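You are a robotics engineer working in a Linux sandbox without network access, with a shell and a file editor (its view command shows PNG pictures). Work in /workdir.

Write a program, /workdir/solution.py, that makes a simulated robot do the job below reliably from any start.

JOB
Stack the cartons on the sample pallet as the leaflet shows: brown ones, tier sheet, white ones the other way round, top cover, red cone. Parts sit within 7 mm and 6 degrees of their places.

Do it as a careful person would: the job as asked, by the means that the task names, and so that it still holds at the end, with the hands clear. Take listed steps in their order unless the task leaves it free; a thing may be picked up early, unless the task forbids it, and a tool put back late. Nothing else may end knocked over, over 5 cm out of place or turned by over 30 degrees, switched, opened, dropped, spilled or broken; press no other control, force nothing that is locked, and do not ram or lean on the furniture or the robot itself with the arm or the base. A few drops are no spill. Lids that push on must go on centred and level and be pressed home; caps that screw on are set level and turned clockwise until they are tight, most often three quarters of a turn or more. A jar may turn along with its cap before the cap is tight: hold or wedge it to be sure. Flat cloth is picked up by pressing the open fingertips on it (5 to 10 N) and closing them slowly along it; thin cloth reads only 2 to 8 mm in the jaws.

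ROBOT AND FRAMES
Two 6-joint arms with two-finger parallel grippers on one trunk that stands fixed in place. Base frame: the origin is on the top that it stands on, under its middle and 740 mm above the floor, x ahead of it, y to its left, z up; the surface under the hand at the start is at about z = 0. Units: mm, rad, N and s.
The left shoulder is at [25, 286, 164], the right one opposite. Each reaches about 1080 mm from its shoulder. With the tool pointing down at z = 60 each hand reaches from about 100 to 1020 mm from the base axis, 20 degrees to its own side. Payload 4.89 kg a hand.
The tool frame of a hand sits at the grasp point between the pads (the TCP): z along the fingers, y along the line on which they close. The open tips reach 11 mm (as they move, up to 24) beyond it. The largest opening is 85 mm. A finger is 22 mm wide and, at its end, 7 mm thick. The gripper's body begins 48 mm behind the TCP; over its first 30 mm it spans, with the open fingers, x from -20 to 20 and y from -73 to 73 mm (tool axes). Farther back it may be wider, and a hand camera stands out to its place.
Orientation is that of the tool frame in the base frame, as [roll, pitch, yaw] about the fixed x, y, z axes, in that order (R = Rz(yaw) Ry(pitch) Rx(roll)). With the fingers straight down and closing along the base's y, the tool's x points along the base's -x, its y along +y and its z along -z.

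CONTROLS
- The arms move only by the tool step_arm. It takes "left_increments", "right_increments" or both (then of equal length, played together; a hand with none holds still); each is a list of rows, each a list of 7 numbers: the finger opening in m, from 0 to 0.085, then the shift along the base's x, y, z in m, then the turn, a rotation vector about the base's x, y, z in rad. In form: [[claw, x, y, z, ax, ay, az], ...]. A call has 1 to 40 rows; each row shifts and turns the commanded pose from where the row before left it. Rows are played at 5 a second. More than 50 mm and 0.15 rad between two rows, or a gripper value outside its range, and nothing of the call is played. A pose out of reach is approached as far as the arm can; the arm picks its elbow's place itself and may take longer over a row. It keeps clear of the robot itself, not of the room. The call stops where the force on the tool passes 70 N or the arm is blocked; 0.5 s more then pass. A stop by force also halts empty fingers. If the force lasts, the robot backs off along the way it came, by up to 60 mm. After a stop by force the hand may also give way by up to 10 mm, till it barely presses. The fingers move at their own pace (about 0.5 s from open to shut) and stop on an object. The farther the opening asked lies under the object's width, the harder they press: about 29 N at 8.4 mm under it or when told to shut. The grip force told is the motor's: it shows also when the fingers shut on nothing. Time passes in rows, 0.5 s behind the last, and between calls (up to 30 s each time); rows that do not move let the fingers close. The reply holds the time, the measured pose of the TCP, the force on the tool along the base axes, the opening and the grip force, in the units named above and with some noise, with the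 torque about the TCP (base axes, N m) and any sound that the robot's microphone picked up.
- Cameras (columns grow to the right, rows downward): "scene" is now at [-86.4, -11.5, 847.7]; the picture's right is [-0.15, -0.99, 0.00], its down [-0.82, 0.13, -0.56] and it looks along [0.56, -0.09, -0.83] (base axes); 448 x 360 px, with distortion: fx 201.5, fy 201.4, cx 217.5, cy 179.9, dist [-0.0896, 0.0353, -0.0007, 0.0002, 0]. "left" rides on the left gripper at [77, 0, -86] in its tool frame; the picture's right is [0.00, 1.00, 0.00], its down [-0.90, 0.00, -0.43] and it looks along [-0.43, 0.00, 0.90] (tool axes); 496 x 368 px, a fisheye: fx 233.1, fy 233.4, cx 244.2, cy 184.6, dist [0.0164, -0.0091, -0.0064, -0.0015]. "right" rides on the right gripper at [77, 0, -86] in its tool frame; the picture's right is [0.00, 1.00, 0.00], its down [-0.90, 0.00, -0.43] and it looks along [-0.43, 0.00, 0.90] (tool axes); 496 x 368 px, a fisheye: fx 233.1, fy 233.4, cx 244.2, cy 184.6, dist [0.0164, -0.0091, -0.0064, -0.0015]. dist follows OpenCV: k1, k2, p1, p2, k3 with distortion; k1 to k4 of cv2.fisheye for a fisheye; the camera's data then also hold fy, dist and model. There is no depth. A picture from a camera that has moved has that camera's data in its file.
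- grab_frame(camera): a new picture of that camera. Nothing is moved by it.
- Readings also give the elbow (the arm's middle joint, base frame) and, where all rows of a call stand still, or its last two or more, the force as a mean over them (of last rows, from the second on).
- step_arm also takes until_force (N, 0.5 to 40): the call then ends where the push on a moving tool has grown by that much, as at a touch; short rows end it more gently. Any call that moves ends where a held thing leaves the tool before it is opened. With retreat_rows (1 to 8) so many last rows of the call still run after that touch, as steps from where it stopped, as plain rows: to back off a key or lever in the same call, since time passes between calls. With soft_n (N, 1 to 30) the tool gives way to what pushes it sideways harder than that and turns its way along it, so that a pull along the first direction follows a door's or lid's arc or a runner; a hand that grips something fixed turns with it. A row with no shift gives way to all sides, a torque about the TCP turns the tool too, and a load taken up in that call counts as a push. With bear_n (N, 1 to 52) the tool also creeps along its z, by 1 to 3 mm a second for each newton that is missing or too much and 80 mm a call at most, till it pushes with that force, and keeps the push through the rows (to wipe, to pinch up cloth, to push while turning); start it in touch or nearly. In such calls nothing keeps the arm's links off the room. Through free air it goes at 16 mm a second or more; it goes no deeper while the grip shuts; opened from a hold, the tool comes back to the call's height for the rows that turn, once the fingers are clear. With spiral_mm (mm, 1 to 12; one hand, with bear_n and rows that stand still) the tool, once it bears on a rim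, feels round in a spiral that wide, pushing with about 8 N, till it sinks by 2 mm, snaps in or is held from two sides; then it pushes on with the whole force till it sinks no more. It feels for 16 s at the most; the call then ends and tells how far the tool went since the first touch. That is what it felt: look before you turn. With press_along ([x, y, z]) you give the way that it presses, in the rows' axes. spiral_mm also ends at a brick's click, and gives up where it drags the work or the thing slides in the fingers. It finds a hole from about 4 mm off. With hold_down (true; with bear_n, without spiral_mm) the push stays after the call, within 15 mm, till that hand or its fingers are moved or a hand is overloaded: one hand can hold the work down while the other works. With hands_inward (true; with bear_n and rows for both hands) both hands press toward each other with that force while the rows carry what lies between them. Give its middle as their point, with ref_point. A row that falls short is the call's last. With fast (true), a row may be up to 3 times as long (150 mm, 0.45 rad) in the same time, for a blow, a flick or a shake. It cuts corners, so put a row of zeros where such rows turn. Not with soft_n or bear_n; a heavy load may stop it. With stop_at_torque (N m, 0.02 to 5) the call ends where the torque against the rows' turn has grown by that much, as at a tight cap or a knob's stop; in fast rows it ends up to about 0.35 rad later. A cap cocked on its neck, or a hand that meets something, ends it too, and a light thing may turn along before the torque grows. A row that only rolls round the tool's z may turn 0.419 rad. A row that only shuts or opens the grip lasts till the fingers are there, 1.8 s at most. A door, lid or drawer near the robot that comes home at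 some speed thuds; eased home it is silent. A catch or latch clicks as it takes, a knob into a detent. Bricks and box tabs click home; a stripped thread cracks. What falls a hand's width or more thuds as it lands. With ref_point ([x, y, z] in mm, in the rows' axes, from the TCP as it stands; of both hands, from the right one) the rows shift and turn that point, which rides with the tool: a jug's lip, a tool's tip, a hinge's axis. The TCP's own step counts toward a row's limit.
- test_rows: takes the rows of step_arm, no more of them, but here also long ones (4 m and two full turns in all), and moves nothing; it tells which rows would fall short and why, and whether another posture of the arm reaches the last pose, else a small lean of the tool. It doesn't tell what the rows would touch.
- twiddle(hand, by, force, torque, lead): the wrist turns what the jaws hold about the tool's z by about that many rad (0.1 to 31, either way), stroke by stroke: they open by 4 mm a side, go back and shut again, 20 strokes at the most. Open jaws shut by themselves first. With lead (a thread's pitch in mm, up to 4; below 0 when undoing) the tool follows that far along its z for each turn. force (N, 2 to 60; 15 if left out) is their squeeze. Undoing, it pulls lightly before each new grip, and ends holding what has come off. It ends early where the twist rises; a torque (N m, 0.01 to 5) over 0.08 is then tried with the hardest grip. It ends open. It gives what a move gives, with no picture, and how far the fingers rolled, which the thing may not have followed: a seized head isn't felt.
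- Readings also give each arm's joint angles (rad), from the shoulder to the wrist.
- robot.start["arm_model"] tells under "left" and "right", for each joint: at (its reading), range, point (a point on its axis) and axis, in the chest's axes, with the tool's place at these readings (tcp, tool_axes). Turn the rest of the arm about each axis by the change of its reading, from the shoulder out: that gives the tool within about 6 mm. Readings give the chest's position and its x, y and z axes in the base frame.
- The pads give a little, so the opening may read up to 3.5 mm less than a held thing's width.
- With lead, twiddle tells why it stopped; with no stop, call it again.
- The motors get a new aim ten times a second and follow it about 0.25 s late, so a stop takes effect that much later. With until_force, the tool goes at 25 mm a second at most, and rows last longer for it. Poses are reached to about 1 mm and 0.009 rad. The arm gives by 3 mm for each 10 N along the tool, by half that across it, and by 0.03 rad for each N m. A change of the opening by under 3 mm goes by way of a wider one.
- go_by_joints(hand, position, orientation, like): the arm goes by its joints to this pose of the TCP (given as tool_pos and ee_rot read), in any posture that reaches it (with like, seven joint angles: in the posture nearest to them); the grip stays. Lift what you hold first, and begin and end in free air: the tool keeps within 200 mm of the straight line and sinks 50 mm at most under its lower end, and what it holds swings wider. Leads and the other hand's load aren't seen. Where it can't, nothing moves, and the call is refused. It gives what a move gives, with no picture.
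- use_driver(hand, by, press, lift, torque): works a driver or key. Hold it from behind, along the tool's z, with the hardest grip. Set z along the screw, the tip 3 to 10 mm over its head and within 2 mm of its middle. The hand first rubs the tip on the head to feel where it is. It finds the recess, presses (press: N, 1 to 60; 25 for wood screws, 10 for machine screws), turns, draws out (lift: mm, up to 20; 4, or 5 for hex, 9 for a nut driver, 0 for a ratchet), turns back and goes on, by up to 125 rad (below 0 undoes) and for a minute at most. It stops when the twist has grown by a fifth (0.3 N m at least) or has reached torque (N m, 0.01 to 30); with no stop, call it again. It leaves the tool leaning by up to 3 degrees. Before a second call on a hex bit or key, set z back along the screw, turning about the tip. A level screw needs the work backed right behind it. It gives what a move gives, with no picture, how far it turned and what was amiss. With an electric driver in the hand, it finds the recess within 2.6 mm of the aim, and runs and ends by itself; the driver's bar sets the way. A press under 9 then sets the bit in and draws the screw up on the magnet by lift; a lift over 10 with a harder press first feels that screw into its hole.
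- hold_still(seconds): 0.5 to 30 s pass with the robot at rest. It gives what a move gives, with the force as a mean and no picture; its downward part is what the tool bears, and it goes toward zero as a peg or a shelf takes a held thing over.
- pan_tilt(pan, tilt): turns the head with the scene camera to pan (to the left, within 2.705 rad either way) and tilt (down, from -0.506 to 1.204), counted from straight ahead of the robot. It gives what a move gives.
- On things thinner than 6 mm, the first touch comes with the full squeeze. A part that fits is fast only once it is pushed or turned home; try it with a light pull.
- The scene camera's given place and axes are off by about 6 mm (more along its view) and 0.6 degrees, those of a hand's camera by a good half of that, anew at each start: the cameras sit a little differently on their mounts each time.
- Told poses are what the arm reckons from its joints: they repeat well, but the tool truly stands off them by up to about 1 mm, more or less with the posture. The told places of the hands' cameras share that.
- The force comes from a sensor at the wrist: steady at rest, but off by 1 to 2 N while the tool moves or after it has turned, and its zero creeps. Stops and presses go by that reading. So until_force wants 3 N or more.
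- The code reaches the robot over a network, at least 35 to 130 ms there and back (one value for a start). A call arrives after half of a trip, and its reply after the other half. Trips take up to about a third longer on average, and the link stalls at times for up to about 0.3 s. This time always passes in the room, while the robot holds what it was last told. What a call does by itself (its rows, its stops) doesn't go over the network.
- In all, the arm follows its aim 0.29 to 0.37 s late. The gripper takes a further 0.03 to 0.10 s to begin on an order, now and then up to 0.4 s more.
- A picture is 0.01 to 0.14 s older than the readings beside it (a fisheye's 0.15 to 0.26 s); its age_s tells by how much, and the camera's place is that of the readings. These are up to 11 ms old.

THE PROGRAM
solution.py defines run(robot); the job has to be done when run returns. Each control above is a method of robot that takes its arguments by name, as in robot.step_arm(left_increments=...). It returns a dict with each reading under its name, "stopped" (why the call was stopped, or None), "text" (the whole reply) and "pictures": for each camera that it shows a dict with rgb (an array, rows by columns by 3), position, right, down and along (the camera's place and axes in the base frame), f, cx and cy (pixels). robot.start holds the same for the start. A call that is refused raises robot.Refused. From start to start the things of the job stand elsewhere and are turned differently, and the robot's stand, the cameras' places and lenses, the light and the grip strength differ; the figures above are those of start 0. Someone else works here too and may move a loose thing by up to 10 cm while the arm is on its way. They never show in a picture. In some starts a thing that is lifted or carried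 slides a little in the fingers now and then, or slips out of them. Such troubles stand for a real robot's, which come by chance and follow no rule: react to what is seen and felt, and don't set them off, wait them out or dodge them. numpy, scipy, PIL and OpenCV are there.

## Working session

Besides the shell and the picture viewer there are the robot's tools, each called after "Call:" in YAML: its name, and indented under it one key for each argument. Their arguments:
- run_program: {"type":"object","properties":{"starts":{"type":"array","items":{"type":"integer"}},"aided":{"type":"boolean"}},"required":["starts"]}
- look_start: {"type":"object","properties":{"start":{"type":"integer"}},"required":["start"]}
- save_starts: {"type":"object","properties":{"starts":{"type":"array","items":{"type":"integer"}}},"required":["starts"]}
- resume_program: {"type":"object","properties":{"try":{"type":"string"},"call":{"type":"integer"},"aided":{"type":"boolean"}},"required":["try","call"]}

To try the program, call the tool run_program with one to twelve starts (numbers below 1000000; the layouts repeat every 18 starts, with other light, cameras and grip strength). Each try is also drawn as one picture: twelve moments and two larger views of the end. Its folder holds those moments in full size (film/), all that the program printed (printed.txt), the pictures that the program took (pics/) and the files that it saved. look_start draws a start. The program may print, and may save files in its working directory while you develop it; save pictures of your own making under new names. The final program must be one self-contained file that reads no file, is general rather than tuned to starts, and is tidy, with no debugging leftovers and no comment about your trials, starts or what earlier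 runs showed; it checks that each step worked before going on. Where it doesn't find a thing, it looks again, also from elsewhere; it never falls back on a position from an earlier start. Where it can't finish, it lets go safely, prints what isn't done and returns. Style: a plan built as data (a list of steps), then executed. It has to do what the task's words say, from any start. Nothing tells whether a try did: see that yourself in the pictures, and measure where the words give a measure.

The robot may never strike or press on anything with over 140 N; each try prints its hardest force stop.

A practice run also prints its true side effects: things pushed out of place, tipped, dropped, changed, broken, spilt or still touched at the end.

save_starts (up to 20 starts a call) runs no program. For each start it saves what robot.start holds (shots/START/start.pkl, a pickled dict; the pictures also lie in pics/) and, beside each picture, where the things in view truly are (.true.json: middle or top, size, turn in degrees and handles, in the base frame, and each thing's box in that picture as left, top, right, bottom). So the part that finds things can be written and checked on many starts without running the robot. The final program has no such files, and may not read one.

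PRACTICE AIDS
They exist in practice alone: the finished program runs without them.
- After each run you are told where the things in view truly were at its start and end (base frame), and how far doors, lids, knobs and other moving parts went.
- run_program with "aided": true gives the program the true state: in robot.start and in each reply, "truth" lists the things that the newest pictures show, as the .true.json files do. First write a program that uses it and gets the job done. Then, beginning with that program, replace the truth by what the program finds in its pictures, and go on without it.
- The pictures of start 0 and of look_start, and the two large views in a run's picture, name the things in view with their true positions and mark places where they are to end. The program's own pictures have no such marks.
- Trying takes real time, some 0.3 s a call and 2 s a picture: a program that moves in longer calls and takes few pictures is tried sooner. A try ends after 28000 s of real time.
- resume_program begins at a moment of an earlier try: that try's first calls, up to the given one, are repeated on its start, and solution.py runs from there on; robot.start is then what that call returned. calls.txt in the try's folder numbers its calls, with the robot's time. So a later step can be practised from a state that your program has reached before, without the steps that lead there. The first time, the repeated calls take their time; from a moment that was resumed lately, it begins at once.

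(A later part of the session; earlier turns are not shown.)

```bash
cd /workdir && wc -l dev/core.py solution.py && ls && ls dev && sed -n 1,400p dev/core.py
```

```text
  1128 dev/core.py
  1217 solution.py
  2345 total
dev
pics
runs
shots
solution.py
start0
aided.py
bench.pkl
bench.py
bench2.py
c1.py
cam.py
cast.py
col.py
core.py
core_v1.py
core_v2.py
core_v3.py
core_v4.py
core_v5.py
coreb.py
data.py
draw.py
drop.py
drops.pkl
ed.py
fake.py
head.py
hem.py
kin.py
leaf0.png
leaf1.png
leaf2.png
leaf3.png
leaf4.png
leaf5.png
leaf6.png
leafall.py
leafonly.py
lean.py
m0.png
m1.png
m2.png
mkbench.py
mont.py
mounts.pkl
p1.py
p2.py
p3.py
p4.py
p5.py
p6.py
p7.py
park.py
phantom.py
post.py
r0.pkl
r1.pkl
rep.sh
rep2.sh
resume.py
resume_state.py
s0_left.png
s0_right.png
s0_scene.png
s1.py
s2.py
s3.py
s4.py
s5.py
show.py
slip.py
t.png
t1.py
t2.py
t3.py
t3b.py
t4.py
t5.py
t6.py
t7.py
t8.py
t9.py
tail.py
top.py
vis.py
"""Stacks the sample pallet: brown cartons, tier sheet, white cartons, top cover and red cone.

make_plan lists the steps and Stacker executes them. Things are found by laying models of their edges over the
pictures of the hand cameras, and each step is checked in the same way. A thing that has been moved, has slipped
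or has toppled is looked for again and put right. The leaflet stands within the sweep of the right arm, so the
left hand holds it aside while that arm works and then sets it back.

Lengths are in mm, angles in rad. A pose is a 4 x 4 matrix in the base frame. A thing's frame lies in the
middle of its top, the leaflet's under its foot. A hand's frame is the tool frame turned so that z points
from the fingers to the wrist.
"""

from dataclasses import dataclass, field, replace
from itertools import permutations, product

import cv2
import numpy as np
from numpy.linalg import inv, norm
from scipy.optimize import least_squares
from scipy.spatial.transform import Rotation

PI = np.pi


class Upset(Exception):
    """A step did not go as planned."""


# ------------------------------------------------------------------------------------------------ geometry

def frame(x=0.0, y=0.0, z=0.0, yaw=0.0, roll=0.0, pitch=0.0):
    """A pose, or a stack of poses where the arguments are arrays."""
    values = np.stack(np.broadcast_arrays(x, y, z, yaw, roll, pitch), -1)
    pose = np.tile(np.eye(4), values.shape[:-1] + (1, 1))
    pose[..., :3, :3] = Rotation.from_euler("ZXY", values[..., 3:]).as_matrix()
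    pose[..., :3, 3] = values[..., :3]
    return pose


def transform(pose, points):
    return points @ np.swapaxes(pose[..., :3, :3], -1, -2) + pose[..., None, :3, 3]


def at_height(pose, z):
    return frame(z=z - pose[2, 3]) @ pose


def yaw_of(pose):
    return np.arctan2(-pose[0, 1], pose[1, 1])


def levelled(pose):
    return frame(*pose[:3, 3], yaw_of(pose))


def tilt_of(pose):
    return np.arccos(np.clip(pose[..., 2, 2], -1, 1))


def wrap(angle, period=2 * PI):
    return (angle + period / 2) % period - period / 2


def distance(a, b):
    return norm(a[..., :3, 3] - b[..., :3, 3], axis=-1)


def unit(vector):
    return vector / norm(vector)


def grid(*axes):
    """Every combination of the given values, one to a row."""
    return np.stack(np.meshgrid(*axes, indexing="ij"), -1).reshape(-1, len(axes)).astype(float)


def around(reach, step):
    count = round(reach / step)
    return step * np.arange(-count, count + 1)


def frames(x=0, y=0, z=0, yaw=0, roll=0, pitch=0):
    """The poses for every combination of the given values."""
    turns, places = frame(0, 0, 0, *grid(yaw, roll, pitch).T), grid(x, y, z)
    poses = np.tile(turns, (len(places), 1, 1, 1))
    poses[..., :3, 3] = places[:, None]
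    return poses.reshape(-1, 4, 4)


# ------------------------------------------------------------------------------------------------ the things

SQUARE = np.array([[1, 1, 0], [-1, 1, 0], [-1, -1, 0], [1, -1, 0]]) / 2
CONE_TAPER = 32 / 70

# A sample of an edge holds its point, its direction, the way off its face, a point that has the face's colour,
# the normal of the face, and the normal of a face that must be turned away for the edge to stand out.
POINT, ALONG, OUTWARD, INSIDE, FRONT, BEHIND = range(6)

# Ranges of redness and yellowness, counted from the colour of the mat.
KRAFT, KRAFT_TAPE = (0.1, 0.6, -0.01, 0.5), (0.1, 0.6, 0.16, 0.5)
PALE, PALE_TAPE = (0.05, 0.33, -0.4, -0.02), (0.05, 0.36, -0.15, 0.17)
RED, MAT = (0.55, 3, -0.4, 0.3), (-0.1, 0.1, -0.12, 0.12)


@dataclass(frozen=True)
class Grip:
    height: float  # of the TCP over the thing's top
    opening: float  # of the fingers on their way in and out
    width: float  # of the thing between the pads
    closing: float  # the opening asked for to hold it; jaws that are told to shut would squash a carton
    lean: float = 0  # of the hand about the line on which it closes

    def hold(self):
        """The thing's pose in the hand."""
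        return inv(frame(z=self.height, pitch=self.lean))

    def opening_for(self, hold):
        """A thing that is taken aslant needs more room between the fingers."""
        return self.opening + 16 * abs(hold[1, 2])


@dataclass(eq=False)
class Shape:
    name: str
    size: tuple
    symmetry: float  # the turn after which it looks the same
    edges: list
    spots: dict  # points on it, by their colour
    grip: Grip = None
    detail: list = field(default_factory=list)  # edges that show only from close by or from the side
    toppled: list = field(default_factory=list)  # its shapes when it lies with another face up
    foot: float = None  # of a toppled shape: the direction in which to tip it toward standing

    def __post_init__(self):
        self.edges = np.array(self.edges)

    def in_full(self):
        return replace(self, edges=[*self.edges, *self.detail], detail=[])

    def corners(self):
        top = SQUARE * self.size
        return np.r_[top, top - [0, 0, self.size[2]]]

    def may_lie(self, face, foot, size, spots, grip):
        """Enters a way in which the thing may come to lie: with the face that has this pose on top."""
        edges = self.in_full().edges
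        edges[:, [POINT, INSIDE]] -= face[:3, 3]
        self.toppled.append(Shape(self.name, size, 2 * PI, edges @ face[:3, :3], spots, grip, foot=foot))


def face_normal(corners):
    return unit(np.cross(corners[1] - corners[0], corners[2] - corners[1]))


def outline(corners, sides=range(4), hole=False, inset=4, inside=None, behind=None):
    """Samples along the rim of a face whose corners run anticlockwise."""
    front = face_normal(corners)
    back = -front if behind is None else face_normal(behind)
    samples = []
    for side in sides:
        a, b = corners[side], corners[(side + 1) % 4]
        along = unit(b - a)
        outward = np.cross(along, front) * (-1 if hole else 1)
        for point in np.linspace(a + inset * along, b - inset * along, int(np.clip(norm(b - a) / 5, 7, 16))):
            samples.append([point, along, outward, point - 5 * outward if inside is None else inside, front, back])
    return samples


def rectangle(length, width, pose=frame(), **options):
    return outline(transform(pose, SQUARE * [length, width, 0]), **options)


def carton(name, card, tape, label):
    """A carton with a label on each side and a tape that runs along its top and a little way down its ends."""
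    rim, bottom = frame(z=-0.6), frame(z=-55, roll=PI)
    end, side = frame(55, 0, -27.5, pitch=PI / 2), frame(0, -25, -27.5, roll=PI / 2)
    top = rectangle(110, 49.7, rim) + rectangle(110, 23.3, sides=(0, 2)) + rectangle(110, 23.3, rim, sides=(1, 3))
    walls = rectangle(110, 49.7, bottom)
    for half in frames(yaw=[0, PI]):
        walls += rectangle(54, 48, half @ end, sides=(0, 2, 3))
        walls += rectangle(19.5, 23.3, half @ end @ frame(-17.75), sides=(0, 2, 3))
        walls += rectangle(110, 54.5, half @ side) + rectangle(*label, half @ side @ frame(23), hole=True)
    plain, grip = grid([0, -40, 40], [-18, 18], 0), Grip(-9, 60, 50, 44.5)
    shape = Shape(name, (110, 50, 55), PI, top, {tape: grid([0, -42, 42], [-4, 4], 0), card: plain}, grip, walls)
    unprinted = np.r_[grid([-10, -28, -46], 0, 0), grid([-45, 0, 45], [-23, 23], 0)]
    shape.may_lie(side, -PI / 2, (110, 55, 50), {card: unprinted}, Grip(-9, 66, 55, 49.5))
    shape.may_lie(end, 0, (55, 50, 110), {card: grid([0, -20, 20], [-19, 19], 0)}, grip)
    shape.may_lie(bottom, PI / 2, (110, 50, 55), {card: np.r_[plain / 4, plain]}, grip)
    return shape


def panel(name, side, height, colour):
    """A square board that is held by the bridge between its two finger holes."""
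    holes = rectangle(34, 26, frame(y=21), hole=True) + rectangle(34, 26, frame(y=-21), hole=True)
    spots = {colour: grid([0, -70, 70], [0, -70, 70], 0)}
    return Shape(name, (side, side, height), PI, rectangle(side, side) + holes, spots, Grip(7, 28, 16, 10))


def cone():
    """A blunt pyramid. Its faces look alike, so only its silhouette counts."""
    top, foot, tip = SQUARE * 22, SQUARE * 54 - [0, 0, 70], np.array([0, 0, -6])
    faces = [top, foot[::-1], *(np.array([foot[k - 1], foot[k], top[k], top[k - 1]]) for k in range(4))]
    edges = []
    for face, behind in permutations(faces, 2):
        shared = (face[:, None] == behind).all(2).any(1)
        edges += outline(face, np.flatnonzero(shared & np.roll(shared, -1)), inside=tip, behind=behind)
    spots = grid([0, -6, 6], [0, -6, 6], 0)
    shape = Shape("red cone", (54, 54, 70), PI / 2, edges, {RED: spots}, Grip(-3, 60, 33, 26))
    flank = frame(z=-45, pitch=PI / 2 + np.arctan(CONE_TAPER / 2)) @ frame(z=22)
    spots = transform(inv(flank), spots + 2 * tip)
    shape.may_lie(flank, 0, (80, 54, 43), {RED: spots}, Grip(-16, 72, 48, 40, lean=-0.3))
    return shape


def pallet():
    edges = rectangle(176, 176, inset=40)
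    for gap in frames(x=[-54.75, -18.25, 18.25, 54.75]):
        edges += rectangle(6.5, 176, gap, sides=(1, 3), hole=True)
    return Shape("pallet", (176, 176, 36), PI, edges, {KRAFT: grid([0, -70, 70], [0, -70, 70], 0)})


def leaflet():
    """A page that leans back on a stand. Its frame is at the foot, so its height counts as negative."""
    page = frame(22.3, 0, 133.5, pitch=PI / 3)
    margins = transform(page, grid([140, 10, -140], [0, -200, 200, -105, 105], 0))
    return Shape("leaflet", (193, 420, -265), 2 * PI, rectangle(300, 420, page), {PALE: margins}, Grip(256, 60, 3, 0))


BROWN, WHITE = carton("brown carton", KRAFT, KRAFT_TAPE, (51, 37)), carton("white carton", PALE, PALE_TAPE, (32, 30))
SHEET, COVER = panel("tier sheet", 166, 4, PALE), panel("top cover", 176, 23, KRAFT)
CONE, PALLET, LEAFLET = cone(), pallet(), leaflet()
BARE_MAT = Shape("bare mat", (220, 220, 0), PI / 2, [], {MAT: grid(around(110, 10), around(110, 10), 0)})


def hand_parts(opening):
    """Points round the pads, the finger links and the palm, in the hand's frame."""
    half, tip = opening / 2, -24 + 13 * (opening / 85) ** 3
    pad = grid([-11, 0, 11], [half, half + 13], [tip, tip + 45])
    links = np.r_[grid([-16, 16], [half, half + 34], tip + 46), grid([-20, 20], [6, 70], 85)]
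    return [pad, links, pad * [1, -1, 1], links * [1, -1, 1], grid([-30, 30], [-40, 40], [66, 85])]


# ------------------------------------------------------------------------------------------------ seeing

# How freely a fit may change x, y, z, yaw, roll and pitch.
LEVEL = np.array([20, 20, 0, 0.2, 0, 0])
FREE = np.array([20, 20, 10, 0.2, 0.1, 0.1])
HELD = np.array([10, 1, 10, 0.01, 0.01, 0.2])
MOUNT = np.array([4, 4, 6, 0.008, 0.008, 0.008])

CORE = grid(*3 * [around(0.35, 0.35)])  # points well inside a unit cube
RANDOM = np.random.default_rng(0)


@dataclass(eq=False)
class Sighting:
    shape: Shape
    pose: np.ndarray
    support: float = 0  # the share of its edges that the picture shows
    evidence: float = -np.inf  # edges shown, less a penalty for those that are missing

    def middle(self):
        return self.pose @ frame(z=-self.shape.size[2] / 2)

    def contains(self, points, margin=0):
        return (np.abs(transform(inv(self.middle()), points)) < np.abs(self.shape.size) / 2 + margin).all(-1)

    def overlaps(self, other):
        return other.contains(transform(self.middle(), CORE * self.shape.size), 2).any()

    def sunk_in(self, other):
        return other.contains(transform(self.middle(), CORE * self.shape.size * [1, 1, 0]), -12).any()


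def difference(a, b, level):
    """How much two colours differ at a level of light; hue counts for more than brightness."""
    return norm((a - b) / (level + 600) @ np.float32([[0, 1, 0], [0.5, -1, 1], [0, 0, -1]]), axis=-1)


class View:
    """A hand camera's picture, with the means to lay shapes over it."""

    def __init__(self, picture, hand, opening, mount):
        self.told = np.eye(4)
        self.told[:3] = np.array([picture[key] for key in ("right", "down", "along", "position")]).T
        self.pose, self.hand = self.told @ mount, hand
        self.focal = np.array([picture["f"], picture["fy"]])
        self.centre = np.array([picture["cx"], picture["cy"]])
        self.lens = np.r_[1, picture["dist"]][::-1]
        self.light = cv2.GaussianBlur(np.float32(picture["rgb"]) ** 2, (0, 0), 0.7)
        self.hue = self.hues(np.sqrt(self.light))
        self.washed_out = self.light.min(2) > 230 ** 2
        self.clear = np.zeros(self.light.shape[:2], np.uint8)
        cv2.fillConvexPoly(self.clear, cv2.convexHull(cv2.findNonZero(np.uint8(self.light[..., 1] > 1600))), 1)
        for part in hand_parts(opening):
            self.hide(transform(hand, part))
        self.clear = cv2.erode(self.clear, np.ones((5, 5)), borderValue=0)

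    @staticmethod
    def hues(rgb):
        """Redness and yellowness relative to the green mat, which cancels the camera's colour cast."""
        r, g, b = np.moveaxis(np.log(rgb + 8), 2, 0)
        hue = np.dstack([r - g, g - b])
        lit = hue[rgb[..., 1] > 70]
        greenest = np.argsort(lit[:, 0] - 0.7 * np.minimum(lit[:, 1], 0.2))[:len(lit) // 6]
        hue -= np.median(lit[greenest], 0)
        glare = rgb[..., 0] > 248
        hue[glare, 0] = np.maximum(hue[glare, 0], 0.2)
        return hue

    def hide(self, points):
        """Leaves out of account the part of the picture that these points span."""
        cv2.fillConvexPoly(self.clear, cv2.convexHull(np.int32(self.project(points))), 0)

    def project(self, points):
        local = (points - self.pose[:3, 3]) @ self.pose[:3, :3]
        radius = np.hypot(local[..., 0], local[..., 1]) + 1e-9
        angle = np.arctan2(radius, local[..., 2])
        scale = angle * np.polyval(self.lens, np.minimum(angle, 1.3) ** 2) / radius
        return local[..., :2] * scale[..., None] * self.focal + self.centre

    def at(self, image, points):
        pixels = np.clip(self.project(points) + 0.5, 0, np.array(image.shape[1::-1]) - 1).astype(int)
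        return image[pixels[..., 1], pixels[..., 0]]

    def colour_match(self, shape, poses, spots=slice(None)):
        """The share of the shape's spots that have their colour; hidden and washed-out ones count in part."""
        hits = []
        for (red0, red1, yellow0, yellow1), points in shape.spots.items():
            right = cv2.inRange(self.hue, (red0, yellow0), (red1, yellow1)) > 0
            right = np.where(self.clear, np.maximum(right, 0.3 * self.washed_out), 0.6)
            hits.append(self.at(right, transform(poses, points[spots])))
        return np.concatenate(hits, -1).mean(-1)

    def facing(self, shape, poses):
        """Which of the shape's edges stand out from this side."""
        eye = np.einsum("...i,...ij->...j", self.pose[:3, 3] - poses[..., :3, 3], poses[..., :3, :3])
        front, behind = (eye @ normal.T - (shape.edges[:, POINT] * normal).sum(1) > 0.03 * norm(eye, axis=-1)[..., None]
                         for normal in (shape.edges[:, FRONT], shape.edges[:, BEHIND]))
        return front & ~behind

    def contrast(self, shape, poses, probe):
        """For each pose, how much more than by chance the picture changes across the shape's edges."""
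        facing = self.facing(shape, poses)
        used = facing.any(0)
        points, outward = shape.edges[used, POINT], shape.edges[used, OUTWARD]
        light = np.where(self.clear[..., None], self.light, np.nan)
        inner, outer = (self.at(light, transform(poses, points + way * outward)) for way in (-probe, probe))
        change = np.tanh(difference(inner, outer, (inner + outer) / 2) / 0.3) - 0.35
        return np.nansum(change * facing[:, used], 1) / len(used)

    def find_edges(self, shape, pose, reach):
        """For each visible edge sample: its point, its pixel, its normal in the picture, and how far along
        that normal the picture has an edge (nan where it has none within reach pixels)."""
        visible = self.facing(shape, pose) & (self.at(self.clear, transform(pose, shape.edges[:, POINT])) > 0)
        edges = shape.edges[visible]
        points = edges[:, POINT]
        pixel, ahead, off, inside = (self.project(transform(pose, p)) for p in
                                     (points, points + edges[:, ALONG], points + edges[:, OUTWARD], edges[:, INSIDE]))
        along = (ahead - pixel) / norm(ahead - pixel, axis=1, keepdims=True)
        normal = along[:, ::-1] * [1, -1]
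        normal *= np.sign((normal * (off - pixel)).sum(1, keepdims=True))
        if not visible.any():
            return points, pixel, normal, np.zeros(0)
        steps = around(reach + 2, 0.25)
        line = pixel[:, None] + steps[:, None] * normal[:, None]
        line[:, 0] = np.where(norm(pixel - inside, axis=1, keepdims=True) > 3, inside, pixel - 3 * normal)
        profile = np.mean([cv2.remap(self.light, np.float32(line + way * along[:, None]), None, cv2.INTER_LINEAR)
                           for way in (-1.5, 0, 1.5)], 0)
        change = difference(profile[:, :1], profile, profile.mean(1, keepdims=True))
        rise = cv2.GaussianBlur(change[:, 9:-1] - change[:, 1:-9], (7, 1), 2)
        rise, steps, peak = rise[:, 1:-1], steps[6:-6], rise[:, 1:-1] >= np.maximum(rise[:, :-2], rise[:, 2:])
        merit = np.tanh(rise / 0.2) * np.exp(-0.5 * (steps / reach) ** 2) * (peak & (rise > 0.05))
        return points, pixel, normal, np.where(merit.any(1), steps[merit.argmax(1)], np.nan)

    def judge(self, shape, pose):
        """How well the picture bears out that the shape has this pose."""
        if self.colour_match(shape, pose) < 0.62:
            return Sighting(shape, pose)
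        points, _, _, offsets = self.find_edges(shape, pose, 1.5)
        offsets = offsets[np.isfinite(offsets) | ~self.at(self.washed_out, transform(pose, points))]
        hits = np.nansum(np.exp(-(offsets / 1.3) ** 2))
        expected = max(len(offsets), 0.6 * self.facing(shape, pose).sum(), 1)
        return Sighting(shape, pose, hits / expected, hits - 0.4 * len(offsets))

    def refine(self, shape, guess, slack):
        return self.judge(shape, fit(shape, [guess], [self], slack))

    def sightings(self, shape, poses, step, count, slack=LEVEL):
        """Fits the most promising of the poses, which lie about a step apart."""
        poses = poses[self.colour_match(shape, poses, slice(1)) > 0.55]
        poses = poses[self.colour_match(shape, poses) > 0.64]
        batches = np.array_split(poses, len(poses) // 2000 + 1)
        merit = np.concatenate([self.contrast(shape, batch, 0.8 * step) for batch in batches])
        corners = shape.corners()[:4:1 if shape.symmetry < PI else 2]
        found = []
        while len(found) < count and merit.max(initial=0) > 0:
            guess = poses[merit.argmax()]
            found.append(self.refine(shape, guess, slack))
            swing = norm(transform(poses, corners[:1]) - transform(guess, corners), axis=2).min(1)
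```

```bash
cd /workdir && sed -n 400,780p dev/core.py
```

```text
            swing = norm(transform(poses, corners[:1]) - transform(guess, corners), axis=2).min(1)
            merit[np.maximum(swing / 2, distance(poses, guess)) < 2.2 * step] = 0
        return found

    def best(self, shape, expected, poses, step, slack=LEVEL):
        """The best sighting of a thing at its expected pose or at one of the others."""
        found = [self.refine(shape, expected, slack), *self.sightings(shape, poses, step, 4, slack)]
        return max(found, key=lambda seen: seen.evidence)

    def locate(self, shape, guess, reach):
        """Looks for a level thing near a pose."""
        return self.best(shape, guess, guess @ frames(around(reach, 2), around(reach, 2), 0, around(0.15, 0.03)), 2)

    def search(self, shape, height):
        """Looks all round under the hand for level things whose top is at a height."""
        below = frame(*self.hand[:2, 3], height)
        poses = below @ frames(around(280, 5), around(280, 5), 0, np.arange(0, shape.symmetry, 10 / shape.size[0]))
        return self.sightings(shape, poses[distance(poses, below) <= 280], 5, 8)


def fit(shape, guesses, views, slack):
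    """Draws a shape onto the edges in the views, from a guess at its pose in each of them.

    With six more slacks, the camera's mount is fitted too, and the views are corrected for it.
    """
    pose = guesses[0]

    def apply(state):
        if len(slack) > 6:
            for view in views:
                view.pose = view.told @ frame(*(state * slack)[6:])
        return pose @ frame(*(state * slack)[:6])

    def misfit(state, matches):
        moved, errors = apply(state), [0.3 * state]
        for view, (points, pixel, normal, offsets) in zip(views, matches):
            shifts = ((view.project(transform(moved, points)) - pixel) * normal).sum(1)
            errors.append(np.nan_to_num(shifts - offsets))
        return np.concatenate(errors)

    best = np.zeros(len(slack))
    for reach in (4, 3, 2, 1.5):
        matches = [view.find_edges(shape, guess, reach) for view, guess in zip(views, guesses)]
        best = least_squares(misfit, best, args=(matches,), loss="cauchy", f_scale=reach / 3, max_nfev=len(slack) + 2).x
        guesses = [apply(best)] * len(views)
    return guesses[0]


def triangulate(shape, spot, views, scope=(220, 220, 160, PI, 0.7, 0.7)):
    """Looks round a spot for things at any height and tilt: scattered poses climb toward what all views bear out."""
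    sketch = replace(shape, edges=shape.edges[::len(shape.edges) // 100 + 1])

    def colour(poses, spots=slice(None)):
        return np.mean([view.colour_match(shape, poses, spots) for view in views], 0)

    def merit(poses, step):
        contrast = np.mean([view.contrast(sketch, poses, 0.8 * step) for view in views], 0)
        return (contrast + 0.4 * colour(poses)) * (tilt_of(poses) < 0.85)

    def seeds(spread, tries, count):
        scatter = RANDOM.uniform([-1, -1, 0, -1, -1, -1], 1, (tries, 6)) * spread
        scatter[:, [2, 4, 5]] *= np.sqrt(RANDOM.random((tries, 3)))
        poses = frame(*spot[:2, 3], max(shape.size[2], 0)) @ frame(*scatter.T)
        poses = poses[colour(poses, slice(1)) > 0.62]
        poses = poses[colour(poses) > 0.68][:30000]
        poses = poses[np.argsort(-merit(poses, 10))]
        best_of_patch = np.unique(poses[:, :2, 3] // 12, axis=0, return_index=True)[1]
        return poses[np.sort(best_of_patch)[:count]]

    flat_on_table = scope * np.sign(LEVEL)
    poses = np.r_[seeds(flat_on_table, 200000, 80), seeds(scope, 800000, 250)]
    if len(poses) == 0:
        return []
    stride = np.r_[0.6, 0.6, 0.5, np.array([1.2, 2, 1.5]) / norm(shape.size)]
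    for step in (9, 8, 7, 6, 5, 4, 3, 2.5):
        jolts = np.r_[np.zeros((1, 6)), RANDOM.normal(0, step * stride, (30, 6))]
        jolted = poses[:, None] @ frame(*jolts.T)
        merits = merit(jolted.reshape(-1, 4, 4), step).reshape(len(poses), -1)
        poses, merits = jolted[np.arange(len(poses)), merits.argmax(1)], merits.max(1)
    found = []
    corners = transform(poses, shape.corners())
    while len(found) < 16 and merits.max() > 0:
        best = merits.argmax()
        for guess in poses[best] @ frames(yaw=np.arange(0, shape.symmetry, PI)):
            pose = fit(shape, [guess] * len(views), views, FREE)
            verdicts = [view.judge(shape, pose) for view in views]
            found.append(Sighting(shape, pose, np.mean([verdict.support for verdict in verdicts])))
            merits[norm(corners - transform(guess, shape.corners()), axis=2).max(1) < 20] = 0
    return found


# ------------------------------------------------------------------------------------------------ moving

RIGHT_REST = frame(230, -262, 520, -0.5, 0, -0.2)
REACH = 830
POSTURE = [0, 0, 0, PI / 2, PI / 2, PI / 2, 0]  # joint angles of an arm that reaches forward with its elbow up


class Arm:
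    def __init__(self, robot, side, way_out, lookouts):
        self.robot, self.side = robot, side
        self.way_out = way_out  # poses that lead from over the work to the arm's rest
        self.lookouts = lookouts  # poses from which its camera sees its part of the table
        self.base = np.add(robot.start["arm_model"][side]["point"][0], robot.start["chest position"])[:2]
        self.mount = frame()
        self.calibrated = False
        self.claw = 85
        self.read(robot.start)

    def read(self, reply):
        self.pose = frame(*reply[f"{self.side}_tool_pos"])
        self.pose[:3, :3] = Rotation.from_euler("xyz", reply[f"{self.side}_ee_rot"]).as_matrix() * [-1, 1, -1]
        self.opening = reply[f"{self.side}_opening"]
        self.joints = np.array(reply[f"{self.side}_joint angles"])

    def order(self, control, **arguments):
        """Calls a control that moves the arm; tells why it stopped, if it did."""
        try:
            reply = control(**arguments)
        except self.robot.Refused as refusal:
            raise Upset(refusal) from refusal
        self.read(reply)
        return reply["stopped"]

    def unfold(self, lift):
        """Swings an arm that stands in another posture, from which straight moves lead nowhere, to above its rest."""
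        if np.abs(self.joints - POSTURE).max() > PI / 2:
            rest = frame(z=lift) @ self.way_out[-1]
            angles = Rotation.from_matrix(rest[:3, :3] * [-1, 1, -1]).as_euler("xyz")
            if stopped := self.order(self.robot.go_by_joints, hand=self.side, position=rest[:3, 3].tolist(),
                                     orientation=angles.tolist(), like=POSTURE):
                raise Upset(stopped)

    def holds(self):
        return self.opening > self.claw + 1.5

    def stretch(self, pose):
        """How far the wrist is from the arm's axis while the hand comes in to a pose."""
        return norm((pose @ frame(z=300))[:2, 3] - self.base)

    def reaches(self, pose):
        """Whether the arm can work at a pose, clear of the right hand at rest or of the leaflet held aside."""
        x, y = pose[:2, 3] - self.base
        clear = norm((pose - RIGHT_REST)[:2, 3]) > 190 if self.side == "left" else y < x
        return clear and self.stretch(pose) < REACH

    def bearing(self, pose):
        """The yaw of the hand at a place when the wrist is in the middle of its range."""
        x, y = pose[:2, 3] - self.base
        return np.arctan2(y, x) + np.sign(self.base[1]) * np.arcsin(min(1, 134 / np.hypot(x, y)))

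    def facing(self, pose, symmetry):
        """Of the poses that look like this one, that which needs the least turn of the wrist."""
        turn = yaw_of(pose) - self.bearing(pose)
        return pose @ frame(yaw=wrap(turn, symmetry) - turn)

    def coordinates(self, pose):
        yaw, roll, pitch = Rotation.from_matrix(pose[:3, :3]).as_euler("ZXY")
        return np.r_[pose[:3, 3], self.bearing(pose) + wrap(yaw - self.bearing(pose)), roll, pitch]

    def play(self, poses, pace, **options):
        """Takes the hand through the poses in straight lines and lets it settle; tells why it stopped, if it did."""
        path = [self.pose]
        for pose in poses:
            start, end = self.coordinates(path[-1]), self.coordinates(pose)
            count = int(max(norm((end - start)[:3]) / pace, np.abs(end - start)[3:].sum() / 0.14)) + 1
            path += list(frame(*np.linspace(start, end, count + 1)[1:].T))
        path = np.array(path + 2 * path[-1:])
        turns = Rotation.from_matrix((path[1:] @ inv(path[:-1]))[:, :3, :3]).as_rotvec()
        rows = np.c_[np.full(len(turns), self.claw / 1000), np.diff(path[:, :3, 3], axis=0) / 1000, turns].tolist()
        for first in range(0, len(rows), 40):
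            options[f"{self.side}_increments"] = rows[first:first + 40]
            if stopped := self.order(self.robot.step_arm, **options):
                return stopped
        return None

    def move(self, *poses, claw=None, pace=40):
        if claw is not None:
            self.claw = claw
        stopped = self.play(poses, pace)
        if stopped or (poses and distance(self.pose, poses[-1]) > 15):
            raise Upset(stopped or f"the {self.side} hand does not get to its goal")

    def rise(self, height, claw=None):
        self.move(at_height(self.pose, max(height, self.pose[2, 3])), claw=claw, pace=25)

    def feel(self, pose, force):
        """Goes slowly toward a pose; tells whether the hand touched something on the way."""
        return bool(self.play([pose], 40, until_force=force))

    def let_go(self, claw, retreat):
        """Opens the fingers and draws them straight back."""
        self.move(claw=claw)
        self.move(self.pose @ frame(z=retreat), pace=20)

    def look(self, *poses, **options):
        self.move(*poses, **options)
        picture = self.robot.grab_frame(camera=self.side)["pictures"][self.side]
        return View(picture, self.pose, self.opening, self.mount)


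class LeafletKeeper:
    """Lets the left hand hold the leaflet out of the way by its top edge."""

    HANDLE = frame(-54, 0, 264, -PI / 2, PI / 6) @ frame(z=-8, pitch=-0.45)
    DOORWAY = frame(380, 100, 360, -1.2)
    ASIDE = frame(200, 30)
    BERTH = 112  # from the axis of the other arm, whose base would catch the stand as it rises

    def __init__(self, arm, other):
        self.arm, self.other = arm, other
        self.pose = None  # where it was last seen or taken
        self.home = None
        self.away = False  # whether it has yet to be set back
        self.in_hand = False
        self.lift = 58

    def find(self):
        poses = frames(np.arange(100, 360, 5), np.arange(-450, 150, 5), 0, around(0.4, 0.025))
        views = []
        for lookout in frames([420, 490], [-150, -250, -20], 330, pitch=0.35):
            views.append(self.arm.look(lookout, claw=85))
            found = views[-1].sightings(LEAFLET, poses, 5, 4)
            if len(views) > 2:
                found += triangulate(LEAFLET, frame(230, -150), views[-3:], (110, 280, 60, 0.5, 0.2, 0.5))
            seen = max(found, key=lambda seen: seen.support, default=Sighting(LEAFLET, None))
            if seen.support > 0.8 - 0.04 * len(views):
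                self.pose = seen.pose
                return
        raise Upset("the leaflet is not to be seen")

    def drawn_out(self, pose):
        """The nearest pose from which the leaflet can be lifted straight up."""
        axis, half = (self.other.base - pose[:2, 3]) @ pose[:2, :2], np.divide(LEAFLET.size[:2], 2)
        gap = np.clip(axis, -half, half) - axis
        return pose @ frame(*gap * max(0, self.BERTH / max(norm(gap), 1) - 1))

    def route(self, start, end):
        ends = [[*pose[:2, 3], 0, yaw_of(pose)] for pose in (start, end)]
        return np.array([self.drawn_out(frame(*place)) for place in np.linspace(*ends, 10)])

    def carry(self, goal):
        route = self.route(self.arm.pose @ inv(self.HANDLE), goal)
        self.arm.move(*frame(z=self.lift) @ route @ self.HANDLE, pace=20)

    def grasp(self):
        handle = self.pose @ self.HANDLE
        self.away = self.in_hand = True
        self.arm.move(self.DOORWAY, handle @ frame(z=90), claw=LEAFLET.grip.opening)
        self.arm.feel(handle, 8)
        self.arm.move(claw=LEAFLET.grip.closing)
        if not self.arm.holds():
            raise Upset("the fingers missed the leaflet")
        self.arm.move(*frame(z=[3, self.lift]) @ self.drawn_out(self.pose) @ self.HANDLE, pace=12)

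    def let_go(self):
        self.arm.let_go(LEAFLET.grip.opening, 90)
        self.arm.move(self.DOORWAY)
        self.in_hand = False

    def hold_aside(self, things):
        """Lifts the leaflet high enough to pass over the things in its way and takes it aside."""
        self.find()
        if self.home is None:
            self.home = self.pose
        way = Sighting(LEAFLET, self.route(self.pose, self.ASIDE))
        for thing in things:
            if way.contains(transform(thing.pose, thing.shape.corners()), 15).any():
                self.lift = max(self.lift, thing.pose[2, 3] + 35)
        self.grasp()
        self.carry(self.ASIDE)
        self.pose = frame(z=self.lift) @ self.ASIDE

    def set_back(self):
        self.arm.move()
        for regrasp in (False, True, True):
            if regrasp:
                self.grasp()
            if self.arm.holds():
                self.carry(self.home)
                self.arm.feel(frame(z=-2) @ self.drawn_out(self.home) @ self.HANDLE, 6)
                self.arm.feel(at_height(self.home @ self.HANDLE, self.arm.pose[2, 3] + 2), 6)
            if self.in_hand:
                self.let_go()
            self.find()
            if distance(self.pose, self.home) < 35 and abs(yaw_of(self.pose) - yaw_of(self.home)) < 0.25:
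                self.away = False
                return
        raise Upset("the leaflet is not back in its place")

    def leave(self):
        """Sets the leaflet down where it is held."""
        if self.in_hand:
            self.arm.feel(at_height(self.arm.pose, self.HANDLE[2, 3] - 2), 6)
            self.let_go()


# ------------------------------------------------------------------------------------------------ the job

HEADROOM = 38  # under a carried thing: enough for it to slide down in the fingers on the way
TIPPING = 1.0  # the lean of the hand at which a toppled thing falls onto its next face
MAX_ATTEMPTS = 14
COMPASS = np.arange(16) * PI / 8
SLIDES = frames(around(18, 1.5), 0, np.arange(-24, 5, 2), pitch=around(0.48, 0.04))  # of a thing in the fingers
SLANTS = frame(z=-11) @ frames(roll=around(0.4, 0.2), pitch=around(0.4, 0.4)) @ frame(z=11)  # of a makeshift grip


@dataclass(eq=False)
class Step:
    """Put a thing of this shape at this place on the pallet."""

    name: str
    shape: Shape
    place: np.ndarray  # of the thing's top, in the frame of the pallet
    neighbour: "Step" = None  # the step whose carton lies alongside
    attempts: int = 0
    laid: bool = False  # whether the thing has been set down there
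    done: bool = False  # whether it has been seen to sit right


def make_plan(gap=3.5):
    """Two pinwheels of opposite hand. Each is laid so that only its last carton has a neighbour alongside."""
    along, across = (50 + gap) / 2, (110 + gap) / 2

    def tier(shape, hand, height):
        places = frames(yaw=hand * PI / 2 * np.arange(1, 5)) @ frame(-along, hand * across, height)
        steps = [Step(f"{shape.name} {number}", shape, place) for number, place in enumerate(places, 1)]
        for step, following in zip(steps, steps[1:] + steps[:1]):
            step.neighbour = following
        return steps

    return [*tier(BROWN, -1, 55),
            Step(SHEET.name, SHEET, frame(z=59)),
            *tier(WHITE, 1, 114),
            Step(COVER.name, COVER, frame(z=117)),
            Step(CONE.name, CONE, frame(z=187))]


class Stacker:
    """Carries out a plan with one arm at a time."""

    def __init__(self, robot, plan):
        self.plan = plan
        self.left = Arm(robot, "left", [frame(380, 400, 330)], frames(510, [320, 50, -200], 360))
        self.right = Arm(robot, "right", [frame(410, -245, 390), RIGHT_REST], frames(510, [-300, -560], 360))
        self.arm = self.left
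        self.leaflet = LeafletKeeper(self.left, self.right)
        self.deck = None  # the pose of the pallet
        self.loose = []  # sightings of the things that are still to be stacked
        self.snags = []  # poses on the way to which the fingers met something
        self.tugs = []  # from where and in which direction things have been dragged
        self.way_back = None  # the pose in which the hand can set down what it holds

    # ---- keeping track of things

    def stack_height(self):
        return PALLET.size[2] + max((step.place[2, 3] for step in self.plan if step.laid), default=0)

    def stacked(self):
        load = [Sighting(step.shape, self.deck @ step.place) for step in self.plan if step.done]
        return [Sighting(PALLET, self.deck), *load]

    def note(self, sightings):
        """Updates the loose things: keeps the newest and best sighting of each spot that the stack leaves free."""
        known = self.stacked()
        count = len(known)
        sightings = [seen for seen in sightings if not any(map(seen.sunk_in, known))]
        for seen in sorted(sightings, key=lambda seen: (seen.evidence, seen.support), reverse=True) + self.loose:
            if not any(seen.overlaps(other) for other in known if other.shape.name == seen.shape.name):
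                known.append(seen)
        self.loose = known[count:]

    def hide_leaflet(self, views):
        """Its drawings must not be taken for the things themselves."""
        for view in views:
            view.hide(transform(self.leaflet.pose, LEAFLET.edges[:, POINT]))

    def calibrate(self, shape, height, views):
        """Finds a flat thing and, by viewing it from several sides, how the camera really sits on the hand."""
        arm = self.arm
        seen = max((seen for view in views for seen in view.search(shape, height)),
```

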